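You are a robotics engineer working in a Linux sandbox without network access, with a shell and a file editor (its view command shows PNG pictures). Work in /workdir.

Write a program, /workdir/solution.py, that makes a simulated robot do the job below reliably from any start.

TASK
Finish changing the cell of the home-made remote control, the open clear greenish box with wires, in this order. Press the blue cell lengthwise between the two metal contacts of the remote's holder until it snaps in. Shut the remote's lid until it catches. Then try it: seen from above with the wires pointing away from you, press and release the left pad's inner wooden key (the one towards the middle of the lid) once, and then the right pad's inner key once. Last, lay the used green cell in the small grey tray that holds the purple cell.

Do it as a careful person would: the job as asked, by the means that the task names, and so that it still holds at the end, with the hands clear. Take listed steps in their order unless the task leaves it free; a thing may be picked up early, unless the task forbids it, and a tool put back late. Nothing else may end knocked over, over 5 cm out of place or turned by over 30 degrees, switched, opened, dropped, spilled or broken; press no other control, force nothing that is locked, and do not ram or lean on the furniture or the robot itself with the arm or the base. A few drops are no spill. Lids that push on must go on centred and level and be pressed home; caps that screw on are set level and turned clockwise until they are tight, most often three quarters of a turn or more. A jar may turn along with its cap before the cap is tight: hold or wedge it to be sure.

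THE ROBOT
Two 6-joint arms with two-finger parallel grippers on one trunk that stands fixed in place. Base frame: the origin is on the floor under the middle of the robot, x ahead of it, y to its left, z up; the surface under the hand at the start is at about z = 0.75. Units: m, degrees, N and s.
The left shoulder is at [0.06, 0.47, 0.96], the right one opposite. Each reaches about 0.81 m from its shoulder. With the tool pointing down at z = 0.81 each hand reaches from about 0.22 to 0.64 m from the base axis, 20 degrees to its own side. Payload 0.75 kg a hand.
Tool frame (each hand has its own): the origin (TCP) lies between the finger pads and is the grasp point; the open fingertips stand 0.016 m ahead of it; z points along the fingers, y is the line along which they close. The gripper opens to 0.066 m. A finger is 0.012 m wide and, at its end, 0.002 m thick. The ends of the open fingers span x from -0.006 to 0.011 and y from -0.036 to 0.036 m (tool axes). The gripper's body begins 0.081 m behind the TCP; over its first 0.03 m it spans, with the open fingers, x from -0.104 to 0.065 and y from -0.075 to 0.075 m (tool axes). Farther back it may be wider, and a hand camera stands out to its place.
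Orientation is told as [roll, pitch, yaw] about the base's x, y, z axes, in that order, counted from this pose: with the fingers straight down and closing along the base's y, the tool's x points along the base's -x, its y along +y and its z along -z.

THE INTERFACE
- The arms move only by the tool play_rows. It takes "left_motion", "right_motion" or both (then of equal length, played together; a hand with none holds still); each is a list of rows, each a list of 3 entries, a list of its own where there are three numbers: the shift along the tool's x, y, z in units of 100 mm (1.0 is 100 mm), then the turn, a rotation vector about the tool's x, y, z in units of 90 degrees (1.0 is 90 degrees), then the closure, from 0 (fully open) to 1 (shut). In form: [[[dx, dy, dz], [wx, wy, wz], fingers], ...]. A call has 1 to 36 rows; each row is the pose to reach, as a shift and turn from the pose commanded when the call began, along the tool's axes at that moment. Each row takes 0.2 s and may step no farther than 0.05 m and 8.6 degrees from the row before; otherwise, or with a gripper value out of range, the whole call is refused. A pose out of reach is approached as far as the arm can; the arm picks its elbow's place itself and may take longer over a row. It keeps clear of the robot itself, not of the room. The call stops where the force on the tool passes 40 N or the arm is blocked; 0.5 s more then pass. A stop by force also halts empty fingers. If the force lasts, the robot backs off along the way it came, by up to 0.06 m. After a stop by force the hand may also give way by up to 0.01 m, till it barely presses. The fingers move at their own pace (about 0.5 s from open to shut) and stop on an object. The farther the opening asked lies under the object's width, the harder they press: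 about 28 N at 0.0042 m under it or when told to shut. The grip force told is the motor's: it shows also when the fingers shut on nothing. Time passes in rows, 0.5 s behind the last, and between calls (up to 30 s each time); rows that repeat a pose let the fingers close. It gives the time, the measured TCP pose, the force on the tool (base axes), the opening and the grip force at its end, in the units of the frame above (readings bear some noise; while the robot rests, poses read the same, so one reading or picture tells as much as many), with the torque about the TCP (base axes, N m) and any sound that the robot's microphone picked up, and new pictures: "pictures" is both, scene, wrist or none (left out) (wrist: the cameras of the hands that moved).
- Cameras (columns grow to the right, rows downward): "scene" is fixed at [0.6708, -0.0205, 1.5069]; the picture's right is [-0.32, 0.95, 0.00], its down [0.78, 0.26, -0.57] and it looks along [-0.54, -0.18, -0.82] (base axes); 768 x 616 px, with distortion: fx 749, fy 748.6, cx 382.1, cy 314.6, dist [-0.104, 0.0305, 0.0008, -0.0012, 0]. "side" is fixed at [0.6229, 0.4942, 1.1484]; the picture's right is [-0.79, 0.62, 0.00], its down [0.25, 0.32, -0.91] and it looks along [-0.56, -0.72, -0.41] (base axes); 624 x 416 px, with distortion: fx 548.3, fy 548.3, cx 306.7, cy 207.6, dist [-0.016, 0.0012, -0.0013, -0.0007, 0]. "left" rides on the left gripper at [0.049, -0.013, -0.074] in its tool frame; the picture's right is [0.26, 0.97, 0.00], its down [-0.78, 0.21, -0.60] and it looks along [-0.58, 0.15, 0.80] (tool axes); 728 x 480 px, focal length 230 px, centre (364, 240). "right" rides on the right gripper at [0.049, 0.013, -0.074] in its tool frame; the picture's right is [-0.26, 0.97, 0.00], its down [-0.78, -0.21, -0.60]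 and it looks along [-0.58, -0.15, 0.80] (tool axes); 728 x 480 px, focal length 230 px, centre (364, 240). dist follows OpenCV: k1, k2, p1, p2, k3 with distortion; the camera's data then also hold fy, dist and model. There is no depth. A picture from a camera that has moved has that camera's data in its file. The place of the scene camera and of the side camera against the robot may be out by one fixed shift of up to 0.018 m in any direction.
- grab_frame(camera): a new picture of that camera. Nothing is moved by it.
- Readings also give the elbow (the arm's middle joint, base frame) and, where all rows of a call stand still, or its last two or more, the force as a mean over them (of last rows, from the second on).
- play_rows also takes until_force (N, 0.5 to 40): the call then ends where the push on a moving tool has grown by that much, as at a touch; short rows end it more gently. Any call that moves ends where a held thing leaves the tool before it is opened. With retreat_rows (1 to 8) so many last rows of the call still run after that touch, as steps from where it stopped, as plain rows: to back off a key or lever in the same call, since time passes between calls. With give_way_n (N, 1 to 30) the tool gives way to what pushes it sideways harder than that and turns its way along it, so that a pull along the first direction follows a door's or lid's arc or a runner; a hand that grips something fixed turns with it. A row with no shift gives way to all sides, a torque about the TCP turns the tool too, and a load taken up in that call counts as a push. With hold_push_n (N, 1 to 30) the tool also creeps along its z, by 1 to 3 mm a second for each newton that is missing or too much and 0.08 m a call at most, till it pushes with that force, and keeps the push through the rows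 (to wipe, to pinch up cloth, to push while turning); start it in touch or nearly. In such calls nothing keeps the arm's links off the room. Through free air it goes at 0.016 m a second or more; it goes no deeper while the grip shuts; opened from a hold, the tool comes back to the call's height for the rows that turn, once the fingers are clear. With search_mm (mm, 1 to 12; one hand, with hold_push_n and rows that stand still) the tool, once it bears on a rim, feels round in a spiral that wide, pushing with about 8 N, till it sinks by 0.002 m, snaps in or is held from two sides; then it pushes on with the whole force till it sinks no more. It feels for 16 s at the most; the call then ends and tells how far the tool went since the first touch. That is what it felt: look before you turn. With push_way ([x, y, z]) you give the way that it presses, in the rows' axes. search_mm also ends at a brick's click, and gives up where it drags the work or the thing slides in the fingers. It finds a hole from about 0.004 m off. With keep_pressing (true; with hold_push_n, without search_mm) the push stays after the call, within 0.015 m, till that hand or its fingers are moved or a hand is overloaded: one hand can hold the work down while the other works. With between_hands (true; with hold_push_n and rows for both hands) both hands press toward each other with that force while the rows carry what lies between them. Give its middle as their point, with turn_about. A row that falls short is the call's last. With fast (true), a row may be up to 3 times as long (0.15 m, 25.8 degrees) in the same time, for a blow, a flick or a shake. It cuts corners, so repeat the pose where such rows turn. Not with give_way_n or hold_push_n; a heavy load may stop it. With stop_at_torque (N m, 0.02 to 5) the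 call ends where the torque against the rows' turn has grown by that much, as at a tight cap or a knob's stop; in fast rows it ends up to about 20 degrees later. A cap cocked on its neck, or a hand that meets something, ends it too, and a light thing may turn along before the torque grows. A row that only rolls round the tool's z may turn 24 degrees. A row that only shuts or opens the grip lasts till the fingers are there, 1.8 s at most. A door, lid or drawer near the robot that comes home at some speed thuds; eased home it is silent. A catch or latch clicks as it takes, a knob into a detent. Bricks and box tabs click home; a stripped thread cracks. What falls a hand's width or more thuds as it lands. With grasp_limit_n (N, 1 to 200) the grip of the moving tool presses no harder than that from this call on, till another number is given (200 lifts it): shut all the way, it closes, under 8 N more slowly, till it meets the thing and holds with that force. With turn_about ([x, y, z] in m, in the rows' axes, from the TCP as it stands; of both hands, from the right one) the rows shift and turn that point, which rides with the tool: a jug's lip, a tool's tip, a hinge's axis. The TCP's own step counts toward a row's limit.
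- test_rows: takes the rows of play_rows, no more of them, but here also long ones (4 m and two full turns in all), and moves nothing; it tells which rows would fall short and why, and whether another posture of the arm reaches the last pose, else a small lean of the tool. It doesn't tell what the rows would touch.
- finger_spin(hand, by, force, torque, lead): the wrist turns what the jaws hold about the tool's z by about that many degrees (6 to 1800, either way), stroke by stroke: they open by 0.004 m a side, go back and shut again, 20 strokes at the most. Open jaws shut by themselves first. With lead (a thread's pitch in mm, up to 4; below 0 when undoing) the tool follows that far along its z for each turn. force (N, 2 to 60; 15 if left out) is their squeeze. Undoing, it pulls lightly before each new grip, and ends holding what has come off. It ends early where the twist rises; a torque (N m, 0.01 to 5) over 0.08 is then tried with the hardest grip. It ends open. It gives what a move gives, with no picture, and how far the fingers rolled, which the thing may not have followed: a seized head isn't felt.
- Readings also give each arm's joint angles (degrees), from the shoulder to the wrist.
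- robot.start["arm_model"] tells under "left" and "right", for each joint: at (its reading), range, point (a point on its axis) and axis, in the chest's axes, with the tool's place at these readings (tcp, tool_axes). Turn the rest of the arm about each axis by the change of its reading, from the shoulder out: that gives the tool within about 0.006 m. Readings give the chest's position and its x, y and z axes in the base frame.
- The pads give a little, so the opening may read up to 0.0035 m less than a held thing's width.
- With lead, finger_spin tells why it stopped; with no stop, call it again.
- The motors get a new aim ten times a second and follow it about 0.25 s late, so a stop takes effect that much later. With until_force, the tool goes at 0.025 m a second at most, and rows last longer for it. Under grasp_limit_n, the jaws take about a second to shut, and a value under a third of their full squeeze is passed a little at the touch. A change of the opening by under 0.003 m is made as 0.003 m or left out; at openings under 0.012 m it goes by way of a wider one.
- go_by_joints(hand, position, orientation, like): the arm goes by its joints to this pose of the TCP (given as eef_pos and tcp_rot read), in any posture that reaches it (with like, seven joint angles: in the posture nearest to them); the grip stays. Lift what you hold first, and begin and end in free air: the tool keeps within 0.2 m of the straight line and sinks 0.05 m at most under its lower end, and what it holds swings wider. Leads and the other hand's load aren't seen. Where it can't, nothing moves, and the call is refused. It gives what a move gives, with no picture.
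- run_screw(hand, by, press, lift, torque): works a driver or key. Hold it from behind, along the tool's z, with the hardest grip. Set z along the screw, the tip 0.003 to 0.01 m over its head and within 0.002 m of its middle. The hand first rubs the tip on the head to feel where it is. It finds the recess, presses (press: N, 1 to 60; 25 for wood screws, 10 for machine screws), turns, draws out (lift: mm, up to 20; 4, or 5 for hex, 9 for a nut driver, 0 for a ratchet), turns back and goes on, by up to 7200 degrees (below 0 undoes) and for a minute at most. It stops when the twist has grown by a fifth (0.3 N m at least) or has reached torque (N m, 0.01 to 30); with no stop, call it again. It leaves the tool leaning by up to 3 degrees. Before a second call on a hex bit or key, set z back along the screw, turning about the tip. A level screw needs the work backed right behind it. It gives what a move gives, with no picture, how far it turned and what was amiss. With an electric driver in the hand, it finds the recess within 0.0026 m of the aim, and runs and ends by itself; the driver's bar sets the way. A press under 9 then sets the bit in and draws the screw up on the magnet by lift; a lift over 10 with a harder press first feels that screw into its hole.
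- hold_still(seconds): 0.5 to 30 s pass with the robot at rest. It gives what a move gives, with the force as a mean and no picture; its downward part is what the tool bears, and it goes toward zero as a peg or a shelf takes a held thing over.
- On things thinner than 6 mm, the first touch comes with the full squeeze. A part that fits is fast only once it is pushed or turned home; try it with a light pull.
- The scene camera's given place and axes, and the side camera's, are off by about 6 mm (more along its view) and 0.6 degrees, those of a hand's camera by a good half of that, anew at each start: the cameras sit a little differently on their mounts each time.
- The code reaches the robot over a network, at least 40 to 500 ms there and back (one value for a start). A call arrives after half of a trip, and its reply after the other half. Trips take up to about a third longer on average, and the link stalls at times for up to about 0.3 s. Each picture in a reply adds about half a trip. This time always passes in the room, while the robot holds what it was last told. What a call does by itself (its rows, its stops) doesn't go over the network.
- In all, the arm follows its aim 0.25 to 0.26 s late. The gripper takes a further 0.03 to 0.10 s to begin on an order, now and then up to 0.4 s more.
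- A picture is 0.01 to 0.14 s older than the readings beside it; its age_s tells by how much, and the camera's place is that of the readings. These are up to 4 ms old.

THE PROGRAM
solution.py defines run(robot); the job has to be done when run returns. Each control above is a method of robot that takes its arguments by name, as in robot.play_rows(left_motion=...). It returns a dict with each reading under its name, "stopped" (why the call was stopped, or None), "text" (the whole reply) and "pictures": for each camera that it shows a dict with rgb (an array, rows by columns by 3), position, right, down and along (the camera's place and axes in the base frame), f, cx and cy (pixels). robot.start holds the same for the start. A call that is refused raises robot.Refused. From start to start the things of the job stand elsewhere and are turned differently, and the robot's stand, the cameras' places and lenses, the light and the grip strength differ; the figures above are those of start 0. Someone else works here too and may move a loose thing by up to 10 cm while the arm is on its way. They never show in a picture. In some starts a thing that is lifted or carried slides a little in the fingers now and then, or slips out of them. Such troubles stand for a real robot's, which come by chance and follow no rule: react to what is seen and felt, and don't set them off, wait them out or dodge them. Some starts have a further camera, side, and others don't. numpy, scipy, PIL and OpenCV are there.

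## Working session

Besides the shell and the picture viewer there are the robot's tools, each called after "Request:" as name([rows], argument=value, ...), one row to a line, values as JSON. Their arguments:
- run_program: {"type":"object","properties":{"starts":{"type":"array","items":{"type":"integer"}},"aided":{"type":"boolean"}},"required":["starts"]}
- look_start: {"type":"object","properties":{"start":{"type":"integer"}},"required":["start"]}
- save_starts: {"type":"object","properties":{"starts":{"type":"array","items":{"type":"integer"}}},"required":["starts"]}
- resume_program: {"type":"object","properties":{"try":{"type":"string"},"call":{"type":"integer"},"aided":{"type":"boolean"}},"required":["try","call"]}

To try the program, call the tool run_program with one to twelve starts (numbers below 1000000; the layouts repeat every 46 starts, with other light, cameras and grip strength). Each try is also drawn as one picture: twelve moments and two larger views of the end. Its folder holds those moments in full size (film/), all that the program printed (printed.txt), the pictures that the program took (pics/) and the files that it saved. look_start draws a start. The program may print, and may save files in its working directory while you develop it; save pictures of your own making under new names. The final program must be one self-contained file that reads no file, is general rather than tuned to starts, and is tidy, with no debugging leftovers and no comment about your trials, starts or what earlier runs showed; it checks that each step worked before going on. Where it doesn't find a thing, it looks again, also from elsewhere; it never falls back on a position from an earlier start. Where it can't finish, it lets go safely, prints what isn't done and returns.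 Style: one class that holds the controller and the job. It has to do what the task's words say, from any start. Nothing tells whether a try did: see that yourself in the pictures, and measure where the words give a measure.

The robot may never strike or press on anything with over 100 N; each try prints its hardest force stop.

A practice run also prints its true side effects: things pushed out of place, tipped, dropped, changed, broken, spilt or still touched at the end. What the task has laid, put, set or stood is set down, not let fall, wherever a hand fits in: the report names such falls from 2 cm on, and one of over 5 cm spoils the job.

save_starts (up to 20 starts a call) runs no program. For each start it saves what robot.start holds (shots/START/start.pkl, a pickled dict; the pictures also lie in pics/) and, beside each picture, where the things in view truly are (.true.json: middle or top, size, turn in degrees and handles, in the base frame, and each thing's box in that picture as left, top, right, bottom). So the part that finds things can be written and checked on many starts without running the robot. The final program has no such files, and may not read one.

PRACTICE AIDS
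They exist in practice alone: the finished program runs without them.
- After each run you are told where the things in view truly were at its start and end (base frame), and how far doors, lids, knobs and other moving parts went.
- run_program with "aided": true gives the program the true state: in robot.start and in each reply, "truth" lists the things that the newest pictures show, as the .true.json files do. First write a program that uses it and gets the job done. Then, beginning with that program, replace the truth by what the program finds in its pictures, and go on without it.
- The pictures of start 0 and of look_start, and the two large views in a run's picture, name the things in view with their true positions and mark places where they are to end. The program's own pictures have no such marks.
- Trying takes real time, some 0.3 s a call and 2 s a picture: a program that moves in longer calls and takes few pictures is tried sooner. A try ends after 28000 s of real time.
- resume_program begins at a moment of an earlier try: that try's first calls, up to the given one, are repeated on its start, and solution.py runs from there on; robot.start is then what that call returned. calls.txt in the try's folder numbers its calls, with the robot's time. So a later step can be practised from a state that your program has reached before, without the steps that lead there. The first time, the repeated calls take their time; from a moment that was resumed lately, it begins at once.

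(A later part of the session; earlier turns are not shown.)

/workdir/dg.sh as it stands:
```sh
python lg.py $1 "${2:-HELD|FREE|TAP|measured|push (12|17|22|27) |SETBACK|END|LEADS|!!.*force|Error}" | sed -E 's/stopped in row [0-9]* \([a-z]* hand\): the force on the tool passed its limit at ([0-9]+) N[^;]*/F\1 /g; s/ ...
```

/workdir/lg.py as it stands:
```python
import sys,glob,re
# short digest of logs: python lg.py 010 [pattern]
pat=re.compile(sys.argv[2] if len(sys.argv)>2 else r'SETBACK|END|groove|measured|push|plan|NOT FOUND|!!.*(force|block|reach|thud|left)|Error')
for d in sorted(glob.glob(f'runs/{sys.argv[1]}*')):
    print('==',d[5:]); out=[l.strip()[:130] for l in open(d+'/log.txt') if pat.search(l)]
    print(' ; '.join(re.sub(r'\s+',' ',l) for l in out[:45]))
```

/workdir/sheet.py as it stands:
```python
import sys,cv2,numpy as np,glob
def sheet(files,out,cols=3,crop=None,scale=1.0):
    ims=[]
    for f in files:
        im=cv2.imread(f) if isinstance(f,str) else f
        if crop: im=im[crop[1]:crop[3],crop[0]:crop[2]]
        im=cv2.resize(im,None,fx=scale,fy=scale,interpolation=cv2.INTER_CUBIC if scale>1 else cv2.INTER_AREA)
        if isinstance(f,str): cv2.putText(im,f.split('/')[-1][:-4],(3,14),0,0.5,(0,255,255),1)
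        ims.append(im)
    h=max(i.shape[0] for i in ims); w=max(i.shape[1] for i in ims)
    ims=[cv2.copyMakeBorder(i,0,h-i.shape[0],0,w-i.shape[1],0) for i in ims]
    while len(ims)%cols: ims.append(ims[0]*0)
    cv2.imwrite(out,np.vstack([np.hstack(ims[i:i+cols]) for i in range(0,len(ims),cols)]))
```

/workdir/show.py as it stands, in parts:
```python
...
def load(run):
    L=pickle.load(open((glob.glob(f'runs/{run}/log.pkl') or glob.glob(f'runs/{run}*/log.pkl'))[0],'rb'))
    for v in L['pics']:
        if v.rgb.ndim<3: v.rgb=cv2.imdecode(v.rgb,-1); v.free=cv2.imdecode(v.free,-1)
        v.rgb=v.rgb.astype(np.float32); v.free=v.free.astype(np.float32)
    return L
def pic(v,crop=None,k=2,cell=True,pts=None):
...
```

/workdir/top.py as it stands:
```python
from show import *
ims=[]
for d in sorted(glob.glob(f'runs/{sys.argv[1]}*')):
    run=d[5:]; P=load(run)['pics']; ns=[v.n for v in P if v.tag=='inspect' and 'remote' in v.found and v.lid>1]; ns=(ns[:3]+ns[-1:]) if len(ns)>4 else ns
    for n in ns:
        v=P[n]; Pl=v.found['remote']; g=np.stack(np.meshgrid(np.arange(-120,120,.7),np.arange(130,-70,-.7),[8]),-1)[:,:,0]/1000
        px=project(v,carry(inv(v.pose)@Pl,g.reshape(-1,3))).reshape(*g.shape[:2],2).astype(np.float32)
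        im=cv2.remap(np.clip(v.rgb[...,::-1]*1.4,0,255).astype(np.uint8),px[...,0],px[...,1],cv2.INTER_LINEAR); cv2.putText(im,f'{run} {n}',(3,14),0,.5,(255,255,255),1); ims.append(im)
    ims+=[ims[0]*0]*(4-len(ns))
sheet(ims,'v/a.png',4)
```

Request:
run_program(starts=[22,68,114,77,123,169], aided=true)

```text
start 22: the program ran to its end; ended at 77 s after 62 calls; force stops 0; side effects: none; picture: runs/051_start22/film.png
truly, at the start (base frame, m): remote control middle [0.399, 0.014, 0.779], turned 56.0 degrees; remote control lid middle [0.456, -0.025, 0.773], turned to 122.2 degrees (shut 0.0, open 125.0); left pad inner key middle [0.453, -0.044, 0.771], slid to -0.0 (shut 0.0, open 0.002); right pad inner key middle [0.477, -0.011, 0.773], slid to -0.0 (shut 0.0, open 0.002); lithium cell middle [0.303, 0.083, 0.757], turned -96.0 degrees; cell tray top [0.39, 0.15, 0.753], turned -90.0 degrees; lithium cell middle [0.414, 0.15, 0.761], turned -89.0 degrees; cell tray middle [0.39, 0.15, 0.757], turned -90.0 degrees; craft stick middle [0.49, 0.235, 0.751], turned -87.0 degrees; blue and red wire middle [0.425, 0.036, 0.765]; green and black wire middle [0.421, 0.036, 0.764]; craft stick middle [0.497, 0.262, 0.751], turned -80.0 degrees; near small motor flag middle [0.402, 0.03, 0.758], turned to -5.7 degrees (shut 0.0, open 360.0); near small motor middle [0.401, 0.025, 0.758], turned -9.0 degrees; craft stick middle [0.504, 0.289, 0.751], turned -87.0 degrees; craft stick offcut middle [0.425, 0.352, 0.751], turned 10.0 degrees
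truly, at the end (base frame, m): remote control middle [0.305, -0.087, 0.772], turned 29.0 degrees; remote control lid middle [0.338, -0.149, 0.778], turned to 125.0 degrees (shut 0.0, open 125.0); left pad inner key middle [0.327, -0.164, 0.778], slid to -0.0 (shut 0.0, open 0.002); right pad inner key middle [0.363, -0.146, 0.779], slid to -0.0 (shut 0.0, open 0.002); lithium cell middle [0.303, 0.083, 0.757], turned -96.0 degrees; cell tray top [0.39, 0.15, 0.753], turned -90.0 degrees; spare motor middle [0.44, -0.46, 0.758], turned -110.0 degrees; craft stick offcut middle [0.425, 0.352, 0.751], turned 10.0 degrees; spare motor middle [0.435, -0.36, 0.758], turned -30.0 degrees; spare motor shaft middle [0.444, -0.344, 0.758], turned to -0.0 degrees (shut 0.0, open 360.0); wire snippet middle [0.46, -0.329, 0.751], turned -70.0 degrees; solder coil middle [0.49, -0.39, 0.754], turned -90.0 degrees; cardboard plate middle [0.5, 0.44, 0.751], turned -86.0 degrees; left pad forward key middle [0.321, -0.181, 0.786], slid to -0.0 (shut 0.0, open 0.002); craft stick middle [0.49, 0.316, 0.751], turned -82.0 degrees; left pad outer key middle [0.303, -0.179, 0.779], slid to -0.0 (shut 0.0, open 0.002)
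truly, parts that move: remote control lid turns from 0 (shut) to 125 (open) degrees: 122.2 at the start, 122.2 to 125 on the way, 125 at the end; left pad inner key slides from 0 (shut) to 2 (open) mm: -0 at the start, -0 to -0 on the way, -0 at the end; right pad inner key slides from 0 (shut) to 2 (open) mm: -0 at the start, -0 to -0 on the way, -0 at the end; near small motor flag turns from 0 (shut) to 360 (open) degrees: -5.7 at the start, -7.9 to -5.7 on the way, -7.9 at the end; left pad outer key slides from 0 (shut) to 2 (open) mm: -0 at the start, -0 to -0 on the way, -0 at the end; left pad forward key slides from 0 (shut) to 2 (open) mm: -0 at the start, -0 to -0 on the way, -0 at the end; left pad reverse key slides from 0 (shut) to 2 (open) mm: -0 at the start, -0 to -0 on the way, -0 at the end; right pad forward key slides from 0 (shut) to 2 (open) mm: -0 at the start, -0 to -0 on the way, -0 at the end

start 68: the program ran to its end; ended at 90 s after 54 calls; force stops 0; side effects: none; picture: runs/051_start68/film.png
truly, at the start (base frame, m): remote control middle [0.399, 0.014, 0.779], turned 56.0 degrees; remote control lid middle [0.456, -0.025, 0.773], turned to 122.2 degrees (shut 0.0, open 125.0); left pad inner key middle [0.453, -0.044, 0.771], slid to -0.0 (shut 0.0, open 0.002); right pad inner key middle [0.477, -0.011, 0.773], slid to -0.0 (shut 0.0, open 0.002); lithium cell middle [0.303, 0.083, 0.757], turned -96.0 degrees; cell tray top [0.39, 0.15, 0.753], turned -90.0 degrees; lithium cell middle [0.35, -0.12, 0.757], turned -90.0 degrees; left pad outer key middle [0.439, -0.068, 0.771], slid to -0.0 (shut 0.0, open 0.002); left pad forward key middle [0.457, -0.063, 0.777], slid to -0.0 (shut 0.0, open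 0.002); left pad reverse key middle [0.436, -0.049, 0.765], slid to -0.0 (shut 0.0, open 0.002); cell tray middle [0.39, 0.15, 0.757], turned -90.0 degrees; lithium cell middle [0.414, 0.15, 0.761], turned -89.0 degrees; green and black wire middle [0.421, 0.036, 0.764]; blue and red wire middle [0.425, 0.036, 0.765]; right pad forward key middle [0.495, -0.008, 0.779], slid to -0.0 (shut 0.0, open 0.002); right pad reverse key middle [0.474, 0.006, 0.767], slid to -0.0 (shut 0.0, open 0.002)
truly, at the end (base frame, m): remote control middle [0.399, 0.014, 0.779], turned 56.0 degrees; remote control lid middle [0.456, -0.025, 0.773], turned to 122.2 degrees (shut 0.0, open 125.0); left pad inner key middle [0.453, -0.044, 0.771], slid to -0.0 (shut 0.0, open 0.002); right pad inner key middle [0.477, -0.011, 0.773], slid to -0.0 (shut 0.0, open 0.002); lithium cell middle [0.303, 0.083, 0.757], turned -96.0 degrees; cell tray top [0.39, 0.15, 0.753], turned -90.0 degrees; wire snippet middle [0.415, -0.419, 0.751], turned -20.0 degrees; craft stick offcut middle [0.425, 0.352, 0.751], turned 10.0 degrees; spare motor middle [0.44, -0.46, 0.758], turned -110.0 degrees; spare motor middle [0.435, -0.36, 0.758], turned -30.0 degrees; craft stick offcut middle [0.425, 0.55, 0.751], turned -18.0 degrees; solder coil middle [0.49, -0.39, 0.754], turned -90.0 degrees; cardboard plate middle [0.5, 0.44, 0.751], turned -86.0 degrees; craft stick middle [0.49, 0.316, 0.751], turned -82.0 degrees; craft stick middle [0.504, 0.289, 0.751], turned -87.0 degrees; craft stick middle [0.497, 0.262, 0.751], turned -80.0 degrees
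truly, parts that move: remote control lid turns from 0 (shut) to 125 (open) degrees: 122.2 at the start, 122.2 to 122.2 on the way, 122.2 at the end; left pad inner key slides from 0 (shut) to 2 (open) mm: -0 at the start, -0 to -0 on the way, -0 at the end; right pad inner key slides from 0 (shut) to 2 (open) mm: -0 at the start, -0 to -0 on the way, -0 at the end; left pad outer key slides from 0 (shut) to 2 (open) mm: -0 at the start, -0 to -0 on the way, -0 at the end; left pad forward key slides from 0 (shut) to 2 (open) mm: -0 at the start, -0 to -0 on the way, -0 at the end; left pad reverse key slides from 0 (shut) to 2 (open) mm: -0 at the start, -0 to -0 on the way, -0 at the end; right pad forward key slides from 0 (shut) to 2 (open) mm: -0 at the start, -0 to -0 on the way, -0 at the end; right pad reverse key slides from 0 (shut) to 2 (open) mm: -0 at the start, -0 to -0 on the way, -0 at the end

start 114: the program ran to its end; ended at 158 s after 88 calls; force stops 1, the hardest at 40 N; side effects: none; picture: runs/051_start114/film.png
truly, at the start (base frame, m): remote control middle [0.399, 0.014, 0.779], turned 56.0 degrees; remote control lid middle [0.456, -0.025, 0.773], turned to 122.2 degrees (shut 0.0, open 125.0); left pad inner key middle [0.453, -0.044, 0.771], slid to -0.0 (shut 0.0, open 0.002); right pad inner key middle [0.477, -0.011, 0.773], slid to -0.0 (shut 0.0, open 0.002); lithium cell middle [0.303, 0.083, 0.757], turned -96.0 degrees; cell tray top [0.39, 0.15, 0.753], turned -90.0 degrees; lithium cell middle [0.414, 0.15, 0.761], turned -89.0 degrees; cell tray middle [0.39, 0.15, 0.757], turned -90.0 degrees; blue and red wire middle [0.425, 0.036, 0.765]; green and black wire middle [0.421, 0.036, 0.764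]; near small motor flag middle [0.402, 0.03, 0.758], turned to -5.7 degrees (shut 0.0, open 360.0); near small motor middle [0.401, 0.025, 0.758], turned -9.0 degrees; craft stick middle [0.49, 0.235, 0.751], turned -87.0 degrees; blue and red wire middle [0.501, 0.044, 0.769]; green and black wire middle [0.505, 0.043, 0.768]; right pad outer key middle [0.491, 0.01, 0.774], slid to -0.0 (shut 0.0, open 0.002)
truly, at the end (base frame, m): remote control middle [0.399, 0.014, 0.779], turned 56.0 degrees; remote control lid middle [0.457, -0.025, 0.773], turned to 122.2 degrees (shut 0.0, open 125.0); left pad inner key middle [0.453, -0.044, 0.771], slid to -0.0 (shut 0.0, open 0.002); right pad inner key middle [0.477, -0.011, 0.773], slid to -0.0 (shut 0.0, open 0.002); lithium cell middle [0.303, 0.083, 0.757], turned -96.0 degrees; cell tray top [0.39, 0.15, 0.753], turned -90.0 degrees; spare motor middle [0.44, -0.46, 0.758], turned -110.0 degrees; spare motor middle [0.435, -0.36, 0.758], turned -30.0 degrees; craft stick offcut middle [0.425, 0.352, 0.751], turned 10.0 degrees; craft stick offcut middle [0.425, 0.55, 0.751], turned -18.0 degrees; solder coil middle [0.49, -0.39, 0.754], turned -90.0 degrees; cardboard plate middle [0.5, 0.44, 0.751], turned -86.0 degrees; craft stick middle [0.49, 0.316, 0.751], turned -82.0 degrees; pliers middle [0.455, -0.632, 0.756], turned -78.0 degrees; craft stick middle [0.504, 0.289, 0.751], turned -87.0 degrees; craft stick middle [0.497, 0.262, 0.751], turned -80.0 degrees
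truly, parts that move: remote control lid turns from 0 (shut) to 125 (open) degrees: 122.2 at the start, 122.2 to 122.2 on the way, 122.2 at the end; left pad inner key slides from 0 (shut) to 2 (open) mm: -0 at the start, -0 to -0 on the way, -0 at the end; right pad inner key slides from 0 (shut) to 2 (open) mm: -0 at the start, -0 to -0 on the way, -0 at the end; near small motor flag turns from 0 (shut) to 360 (open) degrees: -5.7 at the start, -5.7 to -5.7 on the way, -5.7 at the end; right pad outer key slides from 0 (shut) to 2 (open) mm: -0 at the start, -0 to -0 on the way, -0 at the end; left pad outer key slides from 0 (shut) to 2 (open) mm: -0 at the start, -0 to -0 on the way, -0 at the end; left pad forward key slides from 0 (shut) to 2 (open) mm: -0 at the start, -0 to -0 on the way, -0 at the end; left pad reverse key slides from 0 (shut) to 2 (open) mm: -0 at the start, -0 to -0 on the way, -0 at the end

start 77: the program ran to its end; ended at 98 s after 56 calls; force stops 0; side effects: none; picture: runs/051_start77/film.png
truly, at the start (base frame, m): remote control middle [0.465, -0.027, 0.76], turned 110.0 degrees; remote control lid middle [0.523, -0.007, 0.792], turned to 121.1 degrees (shut 0.0, open 125.0); left pad inner key middle [0.537, -0.02, 0.795], slid to -0.0 (shut 0.0, open 0.002); right pad inner key middle [0.523, 0.018, 0.796], slid to -0.0 (shut 0.0, open 0.002); lithium cell middle [0.302, 0.051, 0.757], turned -80.0 degrees; cell tray top [0.39, 0.1, 0.753], turned -90.0 degrees; lithium cell middle [0.35, -0.17, 0.757], turned -90.0 degrees; far small motor middle [0.374, -0.047, 0.758], turned -72.0 degrees; far small motor flag middle [0.379, -0.045, 0.758], turned to -0.0 degrees (shut 0.0, open 360.0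); green and black wire middle [0.312, -0.029, 0.753]; far gear motor middle [0.359, -0.032, 0.755], turned -81.0 degrees; blue and red wire middle [0.313, -0.027, 0.753]; lithium cell middle [0.414, 0.1, 0.761], turned -89.0 degrees; cell tray middle [0.39, 0.1, 0.757], turned -90.0 degrees; far gear motor flag middle [0.381, -0.028, 0.755], turned to -0.0 degrees (shut 0.0, open 360.0); green and black wire middle [0.456, -0.057, 0.772]
truly, at the end (base frame, m): remote control middle [0.448, -0.062, 0.76], turned 112.0 degrees; remote control lid middle [0.507, -0.039, 0.79], turned to 124.8 degrees (shut 0.0, open 125.0); left pad inner key middle [0.521, -0.052, 0.793], slid to -0.0 (shut 0.0, open 0.002); right pad inner key middle [0.507, -0.014, 0.794], slid to -0.0 (shut 0.0, open 0.002); lithium cell middle [0.302, 0.051, 0.757], turned -80.0 degrees; cell tray top [0.39, 0.1, 0.753], turned -90.0 degrees; spare motor middle [0.435, -0.41, 0.758], turned -30.0 degrees; craft stick offcut middle [0.425, 0.5, 0.751], turned -18.0 degrees; spare motor middle [0.44, -0.51, 0.758], turned -110.0 degrees; craft stick offcut middle [0.425, 0.302, 0.751], turned 10.0 degrees; solder coil middle [0.49, -0.44, 0.754], turned -90.0 degrees; cardboard plate middle [0.5, 0.39, 0.751], turned -86.0 degrees; craft stick middle [0.49, 0.266, 0.751], turned -82.0 degrees; lithium cell middle [0.349, -0.17, 0.757], turned -90.0 degrees; cardboard plate middle [0.5, 0.57, 0.751], turned -97.0 degrees; brass tip cleaner middle [0.575, -0.415, 0.761], turned -90.0 degrees
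truly, parts that move: remote control lid turns from 0 (shut) to 125 (open) degrees: 121.1 at the start, 121.1 to 124.8 on the way, 124.8 at the end; left pad inner key slides from 0 (shut) to 2 (open) mm: -0 at the start, -0 to -0 on the way, -0 at the end; right pad inner key slides from 0 (shut) to 2 (open) mm: -0 at the start, -0 to -0 on the way, -0 at the end; far small motor flag turns from 0 (shut) to 360 (open) degrees: -0 at the start, -7.5 to -0 on the way, -7.5 at the end; far gear motor flag turns from 0 (shut) to 360 (open) degrees: -0 at the start, -0 to -0 on the way, -0 at the end; test button slides from 0 (shut) to 2 (open) mm: -0 at the start, -0 to -0 on the way, -0 at the end; near gear motor flag turns from 0 (shut) to 360 (open) degrees: 0 at the start, 0 to 0 on the way, 0 at the end; left pad forward key slides from 0 (shut) to 2 (open) mm: -0 at the start, -0 to -0 on the way, -0 at the end

start 123: the program ran to its end; ended at 116 s after 56 calls; force stops 0; side effects: none; picture: runs/051_start123/film.png
truly, at the start (base frame, m): remote control middle [0.465, -0.027, 0.76], turned 110.0 degrees; remote control lid middle [0.523, -0.007, 0.792], turned to 121.1 degrees (shut 0.0, open 125.0); left pad inner key middle [0.537, -0.02, 0.795], slid to -0.0 (shut 0.0, open 0.002); right pad inner key middle [0.523, 0.018, 0.796], slid to -0.0 (shut 0.0, open 0.002); lithium cell middle [0.302, 0.051, 0.757], turned -80.0 degrees; cell tray top [0.39, 0.1, 0.753], turned -90.0 degrees; cell tray middle [0.39, 0.1, 0.757], turned -90.0 degrees; lithium cell middle [0.414, 0.1, 0.761], turned -89.0 degrees; lithium cell middle [0.35, -0.17, 0.757], turned -90.0 degrees; near small motor flag middle [0.41, -0.007, 0.759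], turned to 2.7 degrees (shut 0.0, open 360.0); near small motor middle [0.411, -0.011, 0.76], turned 16.0 degrees; far small motor middle [0.374, -0.047, 0.758], turned -72.0 degrees; far small motor flag middle [0.379, -0.046, 0.758], turned to -0.0 degrees (shut 0.0, open 360.0); right pad outer key middle [0.514, 0.041, 0.796], slid to -0.0 (shut 0.0, open 0.002); blue and red wire middle [0.313, -0.027, 0.753]; far gear motor middle [0.359, -0.032, 0.755], turned -81.0 degrees
truly, at the end (base frame, m): remote control middle [0.428, -0.215, 0.766], turned 113.0 degrees; remote control lid middle [0.485, -0.187, 0.796], turned to 125.0 degrees (shut 0.0, open 125.0); left pad inner key middle [0.499, -0.2, 0.801], slid to -0.0 (shut 0.0, open 0.002); right pad inner key middle [0.484, -0.162, 0.797], slid to -0.0 (shut 0.0, open 0.002); lithium cell middle [0.302, 0.051, 0.757], turned -80.0 degrees; cell tray top [0.39, 0.1, 0.753], turned -90.0 degrees; spare motor middle [0.435, -0.41, 0.758], turned -30.0 degrees; craft stick offcut middle [0.425, 0.5, 0.751], turned -18.0 degrees; spare motor middle [0.44, -0.51, 0.758], turned -110.0 degrees; craft stick offcut middle [0.425, 0.302, 0.751], turned 10.0 degrees; green and black wire middle [0.421, -0.247, 0.778]; blue and red wire middle [0.429, -0.254, 0.776]; solder coil middle [0.49, -0.44, 0.754], turned -90.0 degrees; cardboard plate middle [0.5, 0.39, 0.751], turned -86.0 degrees; near small motor middle [0.375, -0.202, 0.762], turned 28.0 degrees; near gear motor middle [0.46, -0.241, 0.756], turned -64.0 degrees
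truly, parts that move: remote control lid turns from 0 (shut) to 125 (open) degrees: 121.1 at the start, 121.1 to 125 on the way, 125 at the end; left pad inner key slides from 0 (shut) to 2 (open) mm: -0 at the start, -0 to -0 on the way, -0 at the end; right pad inner key slides from 0 (shut) to 2 (open) mm: -0 at the start, -0 to -0 on the way, -0 at the end; near small motor flag turns from 0 (shut) to 360 (open) degrees: 2.7 at the start, 2.7 to 2.7 on the way, 2.7 at the end; far small motor flag turns from 0 (shut) to 360 (open) degrees: -0 at the start, -0 to -0 on the way, -0 at the end; right pad outer key slides from 0 (shut) to 2 (open) mm: -0 at the start, -0 to -0 on the way, -0 at the end; far gear motor flag turns from 0 (shut) to 360 (open) degrees: -0 at the start, -0 to -0 on the way, -0 at the end; test button slides from 0 (shut) to 2 (open) mm: -0 at the start, -0 to -0 on the way, -0 at the end

start 169: the program ran to its end; ended at 74 s after 43 calls; force stops 0; side effects: none; picture: runs/051_start169/film.png
truly, at the start (base frame, m): remote control middle [0.465, -0.027, 0.76], turned 110.0 degrees; remote control lid middle [0.523, -0.007, 0.792], turned to 121.1 degrees (shut 0.0, open 125.0); left pad inner key middle [0.537, -0.02, 0.795], slid to -0.0 (shut 0.0, open 0.002); right pad inner key middle [0.523, 0.018, 0.796], slid to -0.0 (shut 0.0, open 0.002); lithium cell middle [0.302, 0.051, 0.757], turned -80.0 degrees; cell tray top [0.39, 0.1, 0.753], turned -90.0 degrees; lithium cell middle [0.35, -0.17, 0.757], turned -90.0 degrees; far small motor middle [0.374, -0.047, 0.758], turned -72.0 degrees; far small motor flag middle [0.379, -0.046, 0.758], turned to -0.0 degrees (shut 0.0, open 360.0);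 green and black wire middle [0.312, -0.029, 0.753]; far gear motor middle [0.359, -0.032, 0.755], turned -81.0 degrees; blue and red wire middle [0.313, -0.027, 0.753]; far gear motor flag middle [0.381, -0.028, 0.755], turned to -0.0 degrees (shut 0.0, open 360.0); green and black wire middle [0.456, -0.057, 0.772]; blue and red wire middle [0.468, -0.064, 0.77]; lithium cell middle [0.414, 0.1, 0.761], turned -89.0 degrees
truly, at the end (base frame, m): remote control middle [0.428, -0.073, 0.76], turned 84.0 degrees; remote control lid middle [0.49, -0.081, 0.79], turned to 125.0 degrees (shut 0.0, open 125.0); left pad inner key middle [0.496, -0.099, 0.793], slid to -0.0 (shut 0.0, open 0.002); right pad inner key middle [0.502, -0.059, 0.794], slid to -0.0 (shut 0.0, open 0.002); lithium cell middle [0.302, 0.051, 0.757], turned -80.0 degrees; cell tray top [0.39, 0.1, 0.753], turned -90.0 degrees; spare motor middle [0.435, -0.41, 0.758], turned -30.0 degrees; spare motor middle [0.44, -0.51, 0.758], turned -110.0 degrees; solder coil middle [0.49, -0.44, 0.754], turned -90.0 degrees; lithium cell middle [0.35, -0.17, 0.757], turned -90.0 degrees; craft stick middle [0.49, 0.266, 0.751], turned -82.0 degrees; cardboard plate middle [0.5, 0.57, 0.751], turned -97.0 degrees; brass tip cleaner middle [0.575, -0.415, 0.761], turned -90.0 degrees; craft stick middle [0.504, 0.239, 0.751], turned -87.0 degrees; craft stick offcut middle [0.575, 0.485, 0.751], turned -75.0 degrees; craft stick middle [0.497, 0.212, 0.751], turned -80.0 degrees
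truly, parts that move: remote control lid turns from 0 (shut) to 125 (open) degrees: 121.1 at the start, 121.1 to 125 on the way, 125 at the end; left pad inner key slides from 0 (shut) to 2 (open) mm: -0 at the start, -0 to -0 on the way, -0 at the end; right pad inner key slides from 0 (shut) to 2 (open) mm: -0 at the start, -0 to -0 on the way, -0 at the end; far small motor flag turns from 0 (shut) to 360 (open) degrees: -0 at the start, -4.1 to -0 on the way, -4.1 at the end; far gear motor flag turns from 0 (shut) to 360 (open) degrees: -0 at the start, -0 to -0 on the way, -0 at the end; near small motor flag turns from 0 (shut) to 360 (open) degrees: 2.7 at the start, 1.8 to 2.7 on the way, 1.8 at the end; test button slides from 0 (shut) to 2 (open) mm: -0 at the start, -0 to -0 on the way, -0 at the end; left pad outer key slides from 0 (shut) to 2 (open) mm: -0 at the start, -0 to -0 on the way, -0 at the end
```

```bash
cd /workdir && python top.py 051 && ./dg.sh 051 'LEADS|SETBACK|Error' 300; ls runs/050_start56; tail -3 runs/051_start68/printed.txt
```

```text
== 051_start114
LEADS 42 [36.2 2.8] [47.3 32. ] ; LEADS 34 [36.8 2.8] [47.3 32. ] ; LEADS 6 [29. 32.] [31.6 32. ]
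== 051_start123
LEADS 3 [-48.7 20.4] [-48.7 21.4] ; LEADS 49 [-48.7 -19.9] [-43.5 32. ] ; LEADS 22 [-48.7 -24.4] [-38.9 32. ]
== 051_start169
LEADS 6 [-48.7 20.4] [-37.4 32. ]
== 051_start22
LEADS 37 [36.2 2.3] [47.3 32. ] ; LEADS 13 [37.8 17.9] [47.3 32. ]
== 051_start68
LEADS 41 [35.7 2.3] [47.3 32. ] ; LEADS 41 [36.2 2.3] [47.3 32. ] ; LEADS 39 [35.7 2.8] [47.3 32. ]
== 051_start77
LEADS 6 [-48.7 20.9] [-37.4 32. ] ; LEADS 11 [-46. 32.] [-40.9 32. ]
calls.txt
film
film.png
pics
printed.txt
solution.py
```

View /workdir/v/a.png

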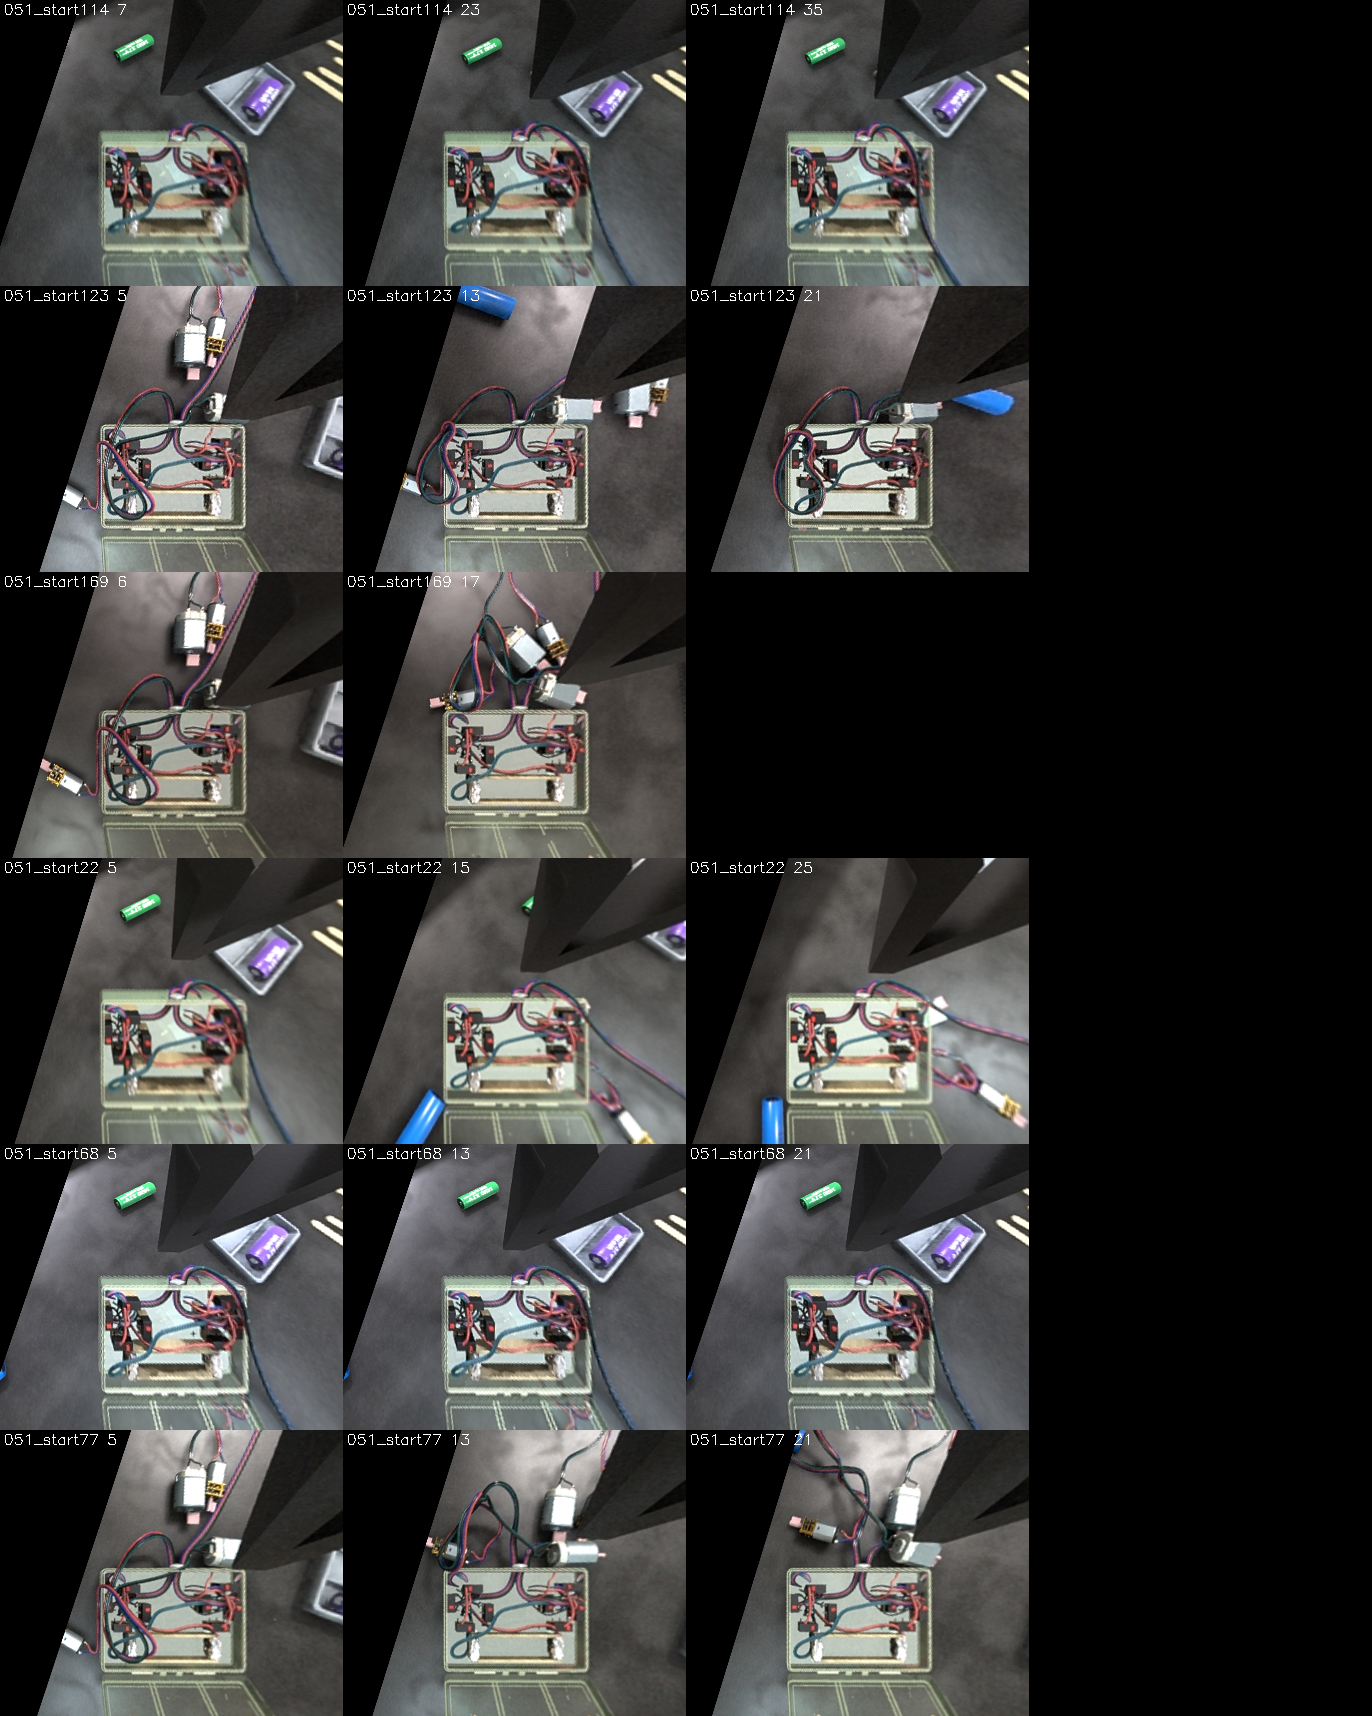

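```bash
cd /workdir && sed -n 1,60p runs/051_start68/log.txt | cut -c1-200 | sed -n 6,24p; python - <<'E'
from show import *
P=load('051_start68')['pics']
ims=[]
for n in (5,7,8,9,10,11):
    v=P[n]; v.rgb=np.clip(v.rgb*1.5,0,255)
    ims.append(pic(v,(230,130,530,370),1.5,cell=False))
sheet(ims,'v/a.png',3)
E
```

```text
     move right 20.1 10 err [0.6 1.7 2.9] str 0.566 lean 0
inspect remote t=20/10
 survey remote t=20/10
   4 scene remote [0.8, 0.75] 0.8s at[389.8   7.9 766.9] vs true[-9.2 -6.1 16.9] lid 122 rc [399  14] 56
   5 right remote [0.07, 0.75] 1.2s d[ 5.8 12.5  6.1] tip[-26.2  44.5  71.4] lid 122 rc [399  14] 56
   LEADS 41 [35.7  2.3] [47.3 32. ]
   6 right remote [0.75] 0.2s d[-0.2 -0.9  0.2] tip[34.4  9.9 80.9] lid 122 rc [399  14] 56
   7 right remote [0.73] 0.1s d[-0.2 -0.6  0.1] tip[35.5  9.3 50.2] lid 122 rc [399  14] 56
   8 right remote [0.7] 0.1s d[ 0.1 -0.2  0. ] tip[34.6 12.1 31.9] lid 122 rc [399  14] 56
   9 right remote [0.68] 0.1s d[-0.4 -0.   0.1] tip[34.3  9.6 20.8] lid 122 rc [399  14] 56
     move right 39.8 10 err [-1.2 -0.1 -6. ] str 0.971 lean 35
inspect remote t=46/29
 survey remote t=46/29
     move right 49.7 14 err [ 0.9 -0.5  7.1] str 0.566 lean 0
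   12 scene remote [0.8, 0.75] 1.0s at[389.8   7.9 766.8] vs true[-9.2 -6.1 16.8] lid 122 rc [399  14] 56
   13 right remote [0.06, 0.75] 1.1s d[ 5.8 12.6  6.3] tip[-24.8  45.7  71.1] lid 122 rc [399  14] 56
   LEADS 41 [36.2  2.3] [47.3 32. ]
   14 right remote [0.75] 0.1s d[-0.  -1.1 -0.2] tip[35.2 11.6 80.1] lid 122 rc [399  14] 56
     move right 61.3 4 err [ 2.6  0.2 -2. ] str 0.964 lean 35
```

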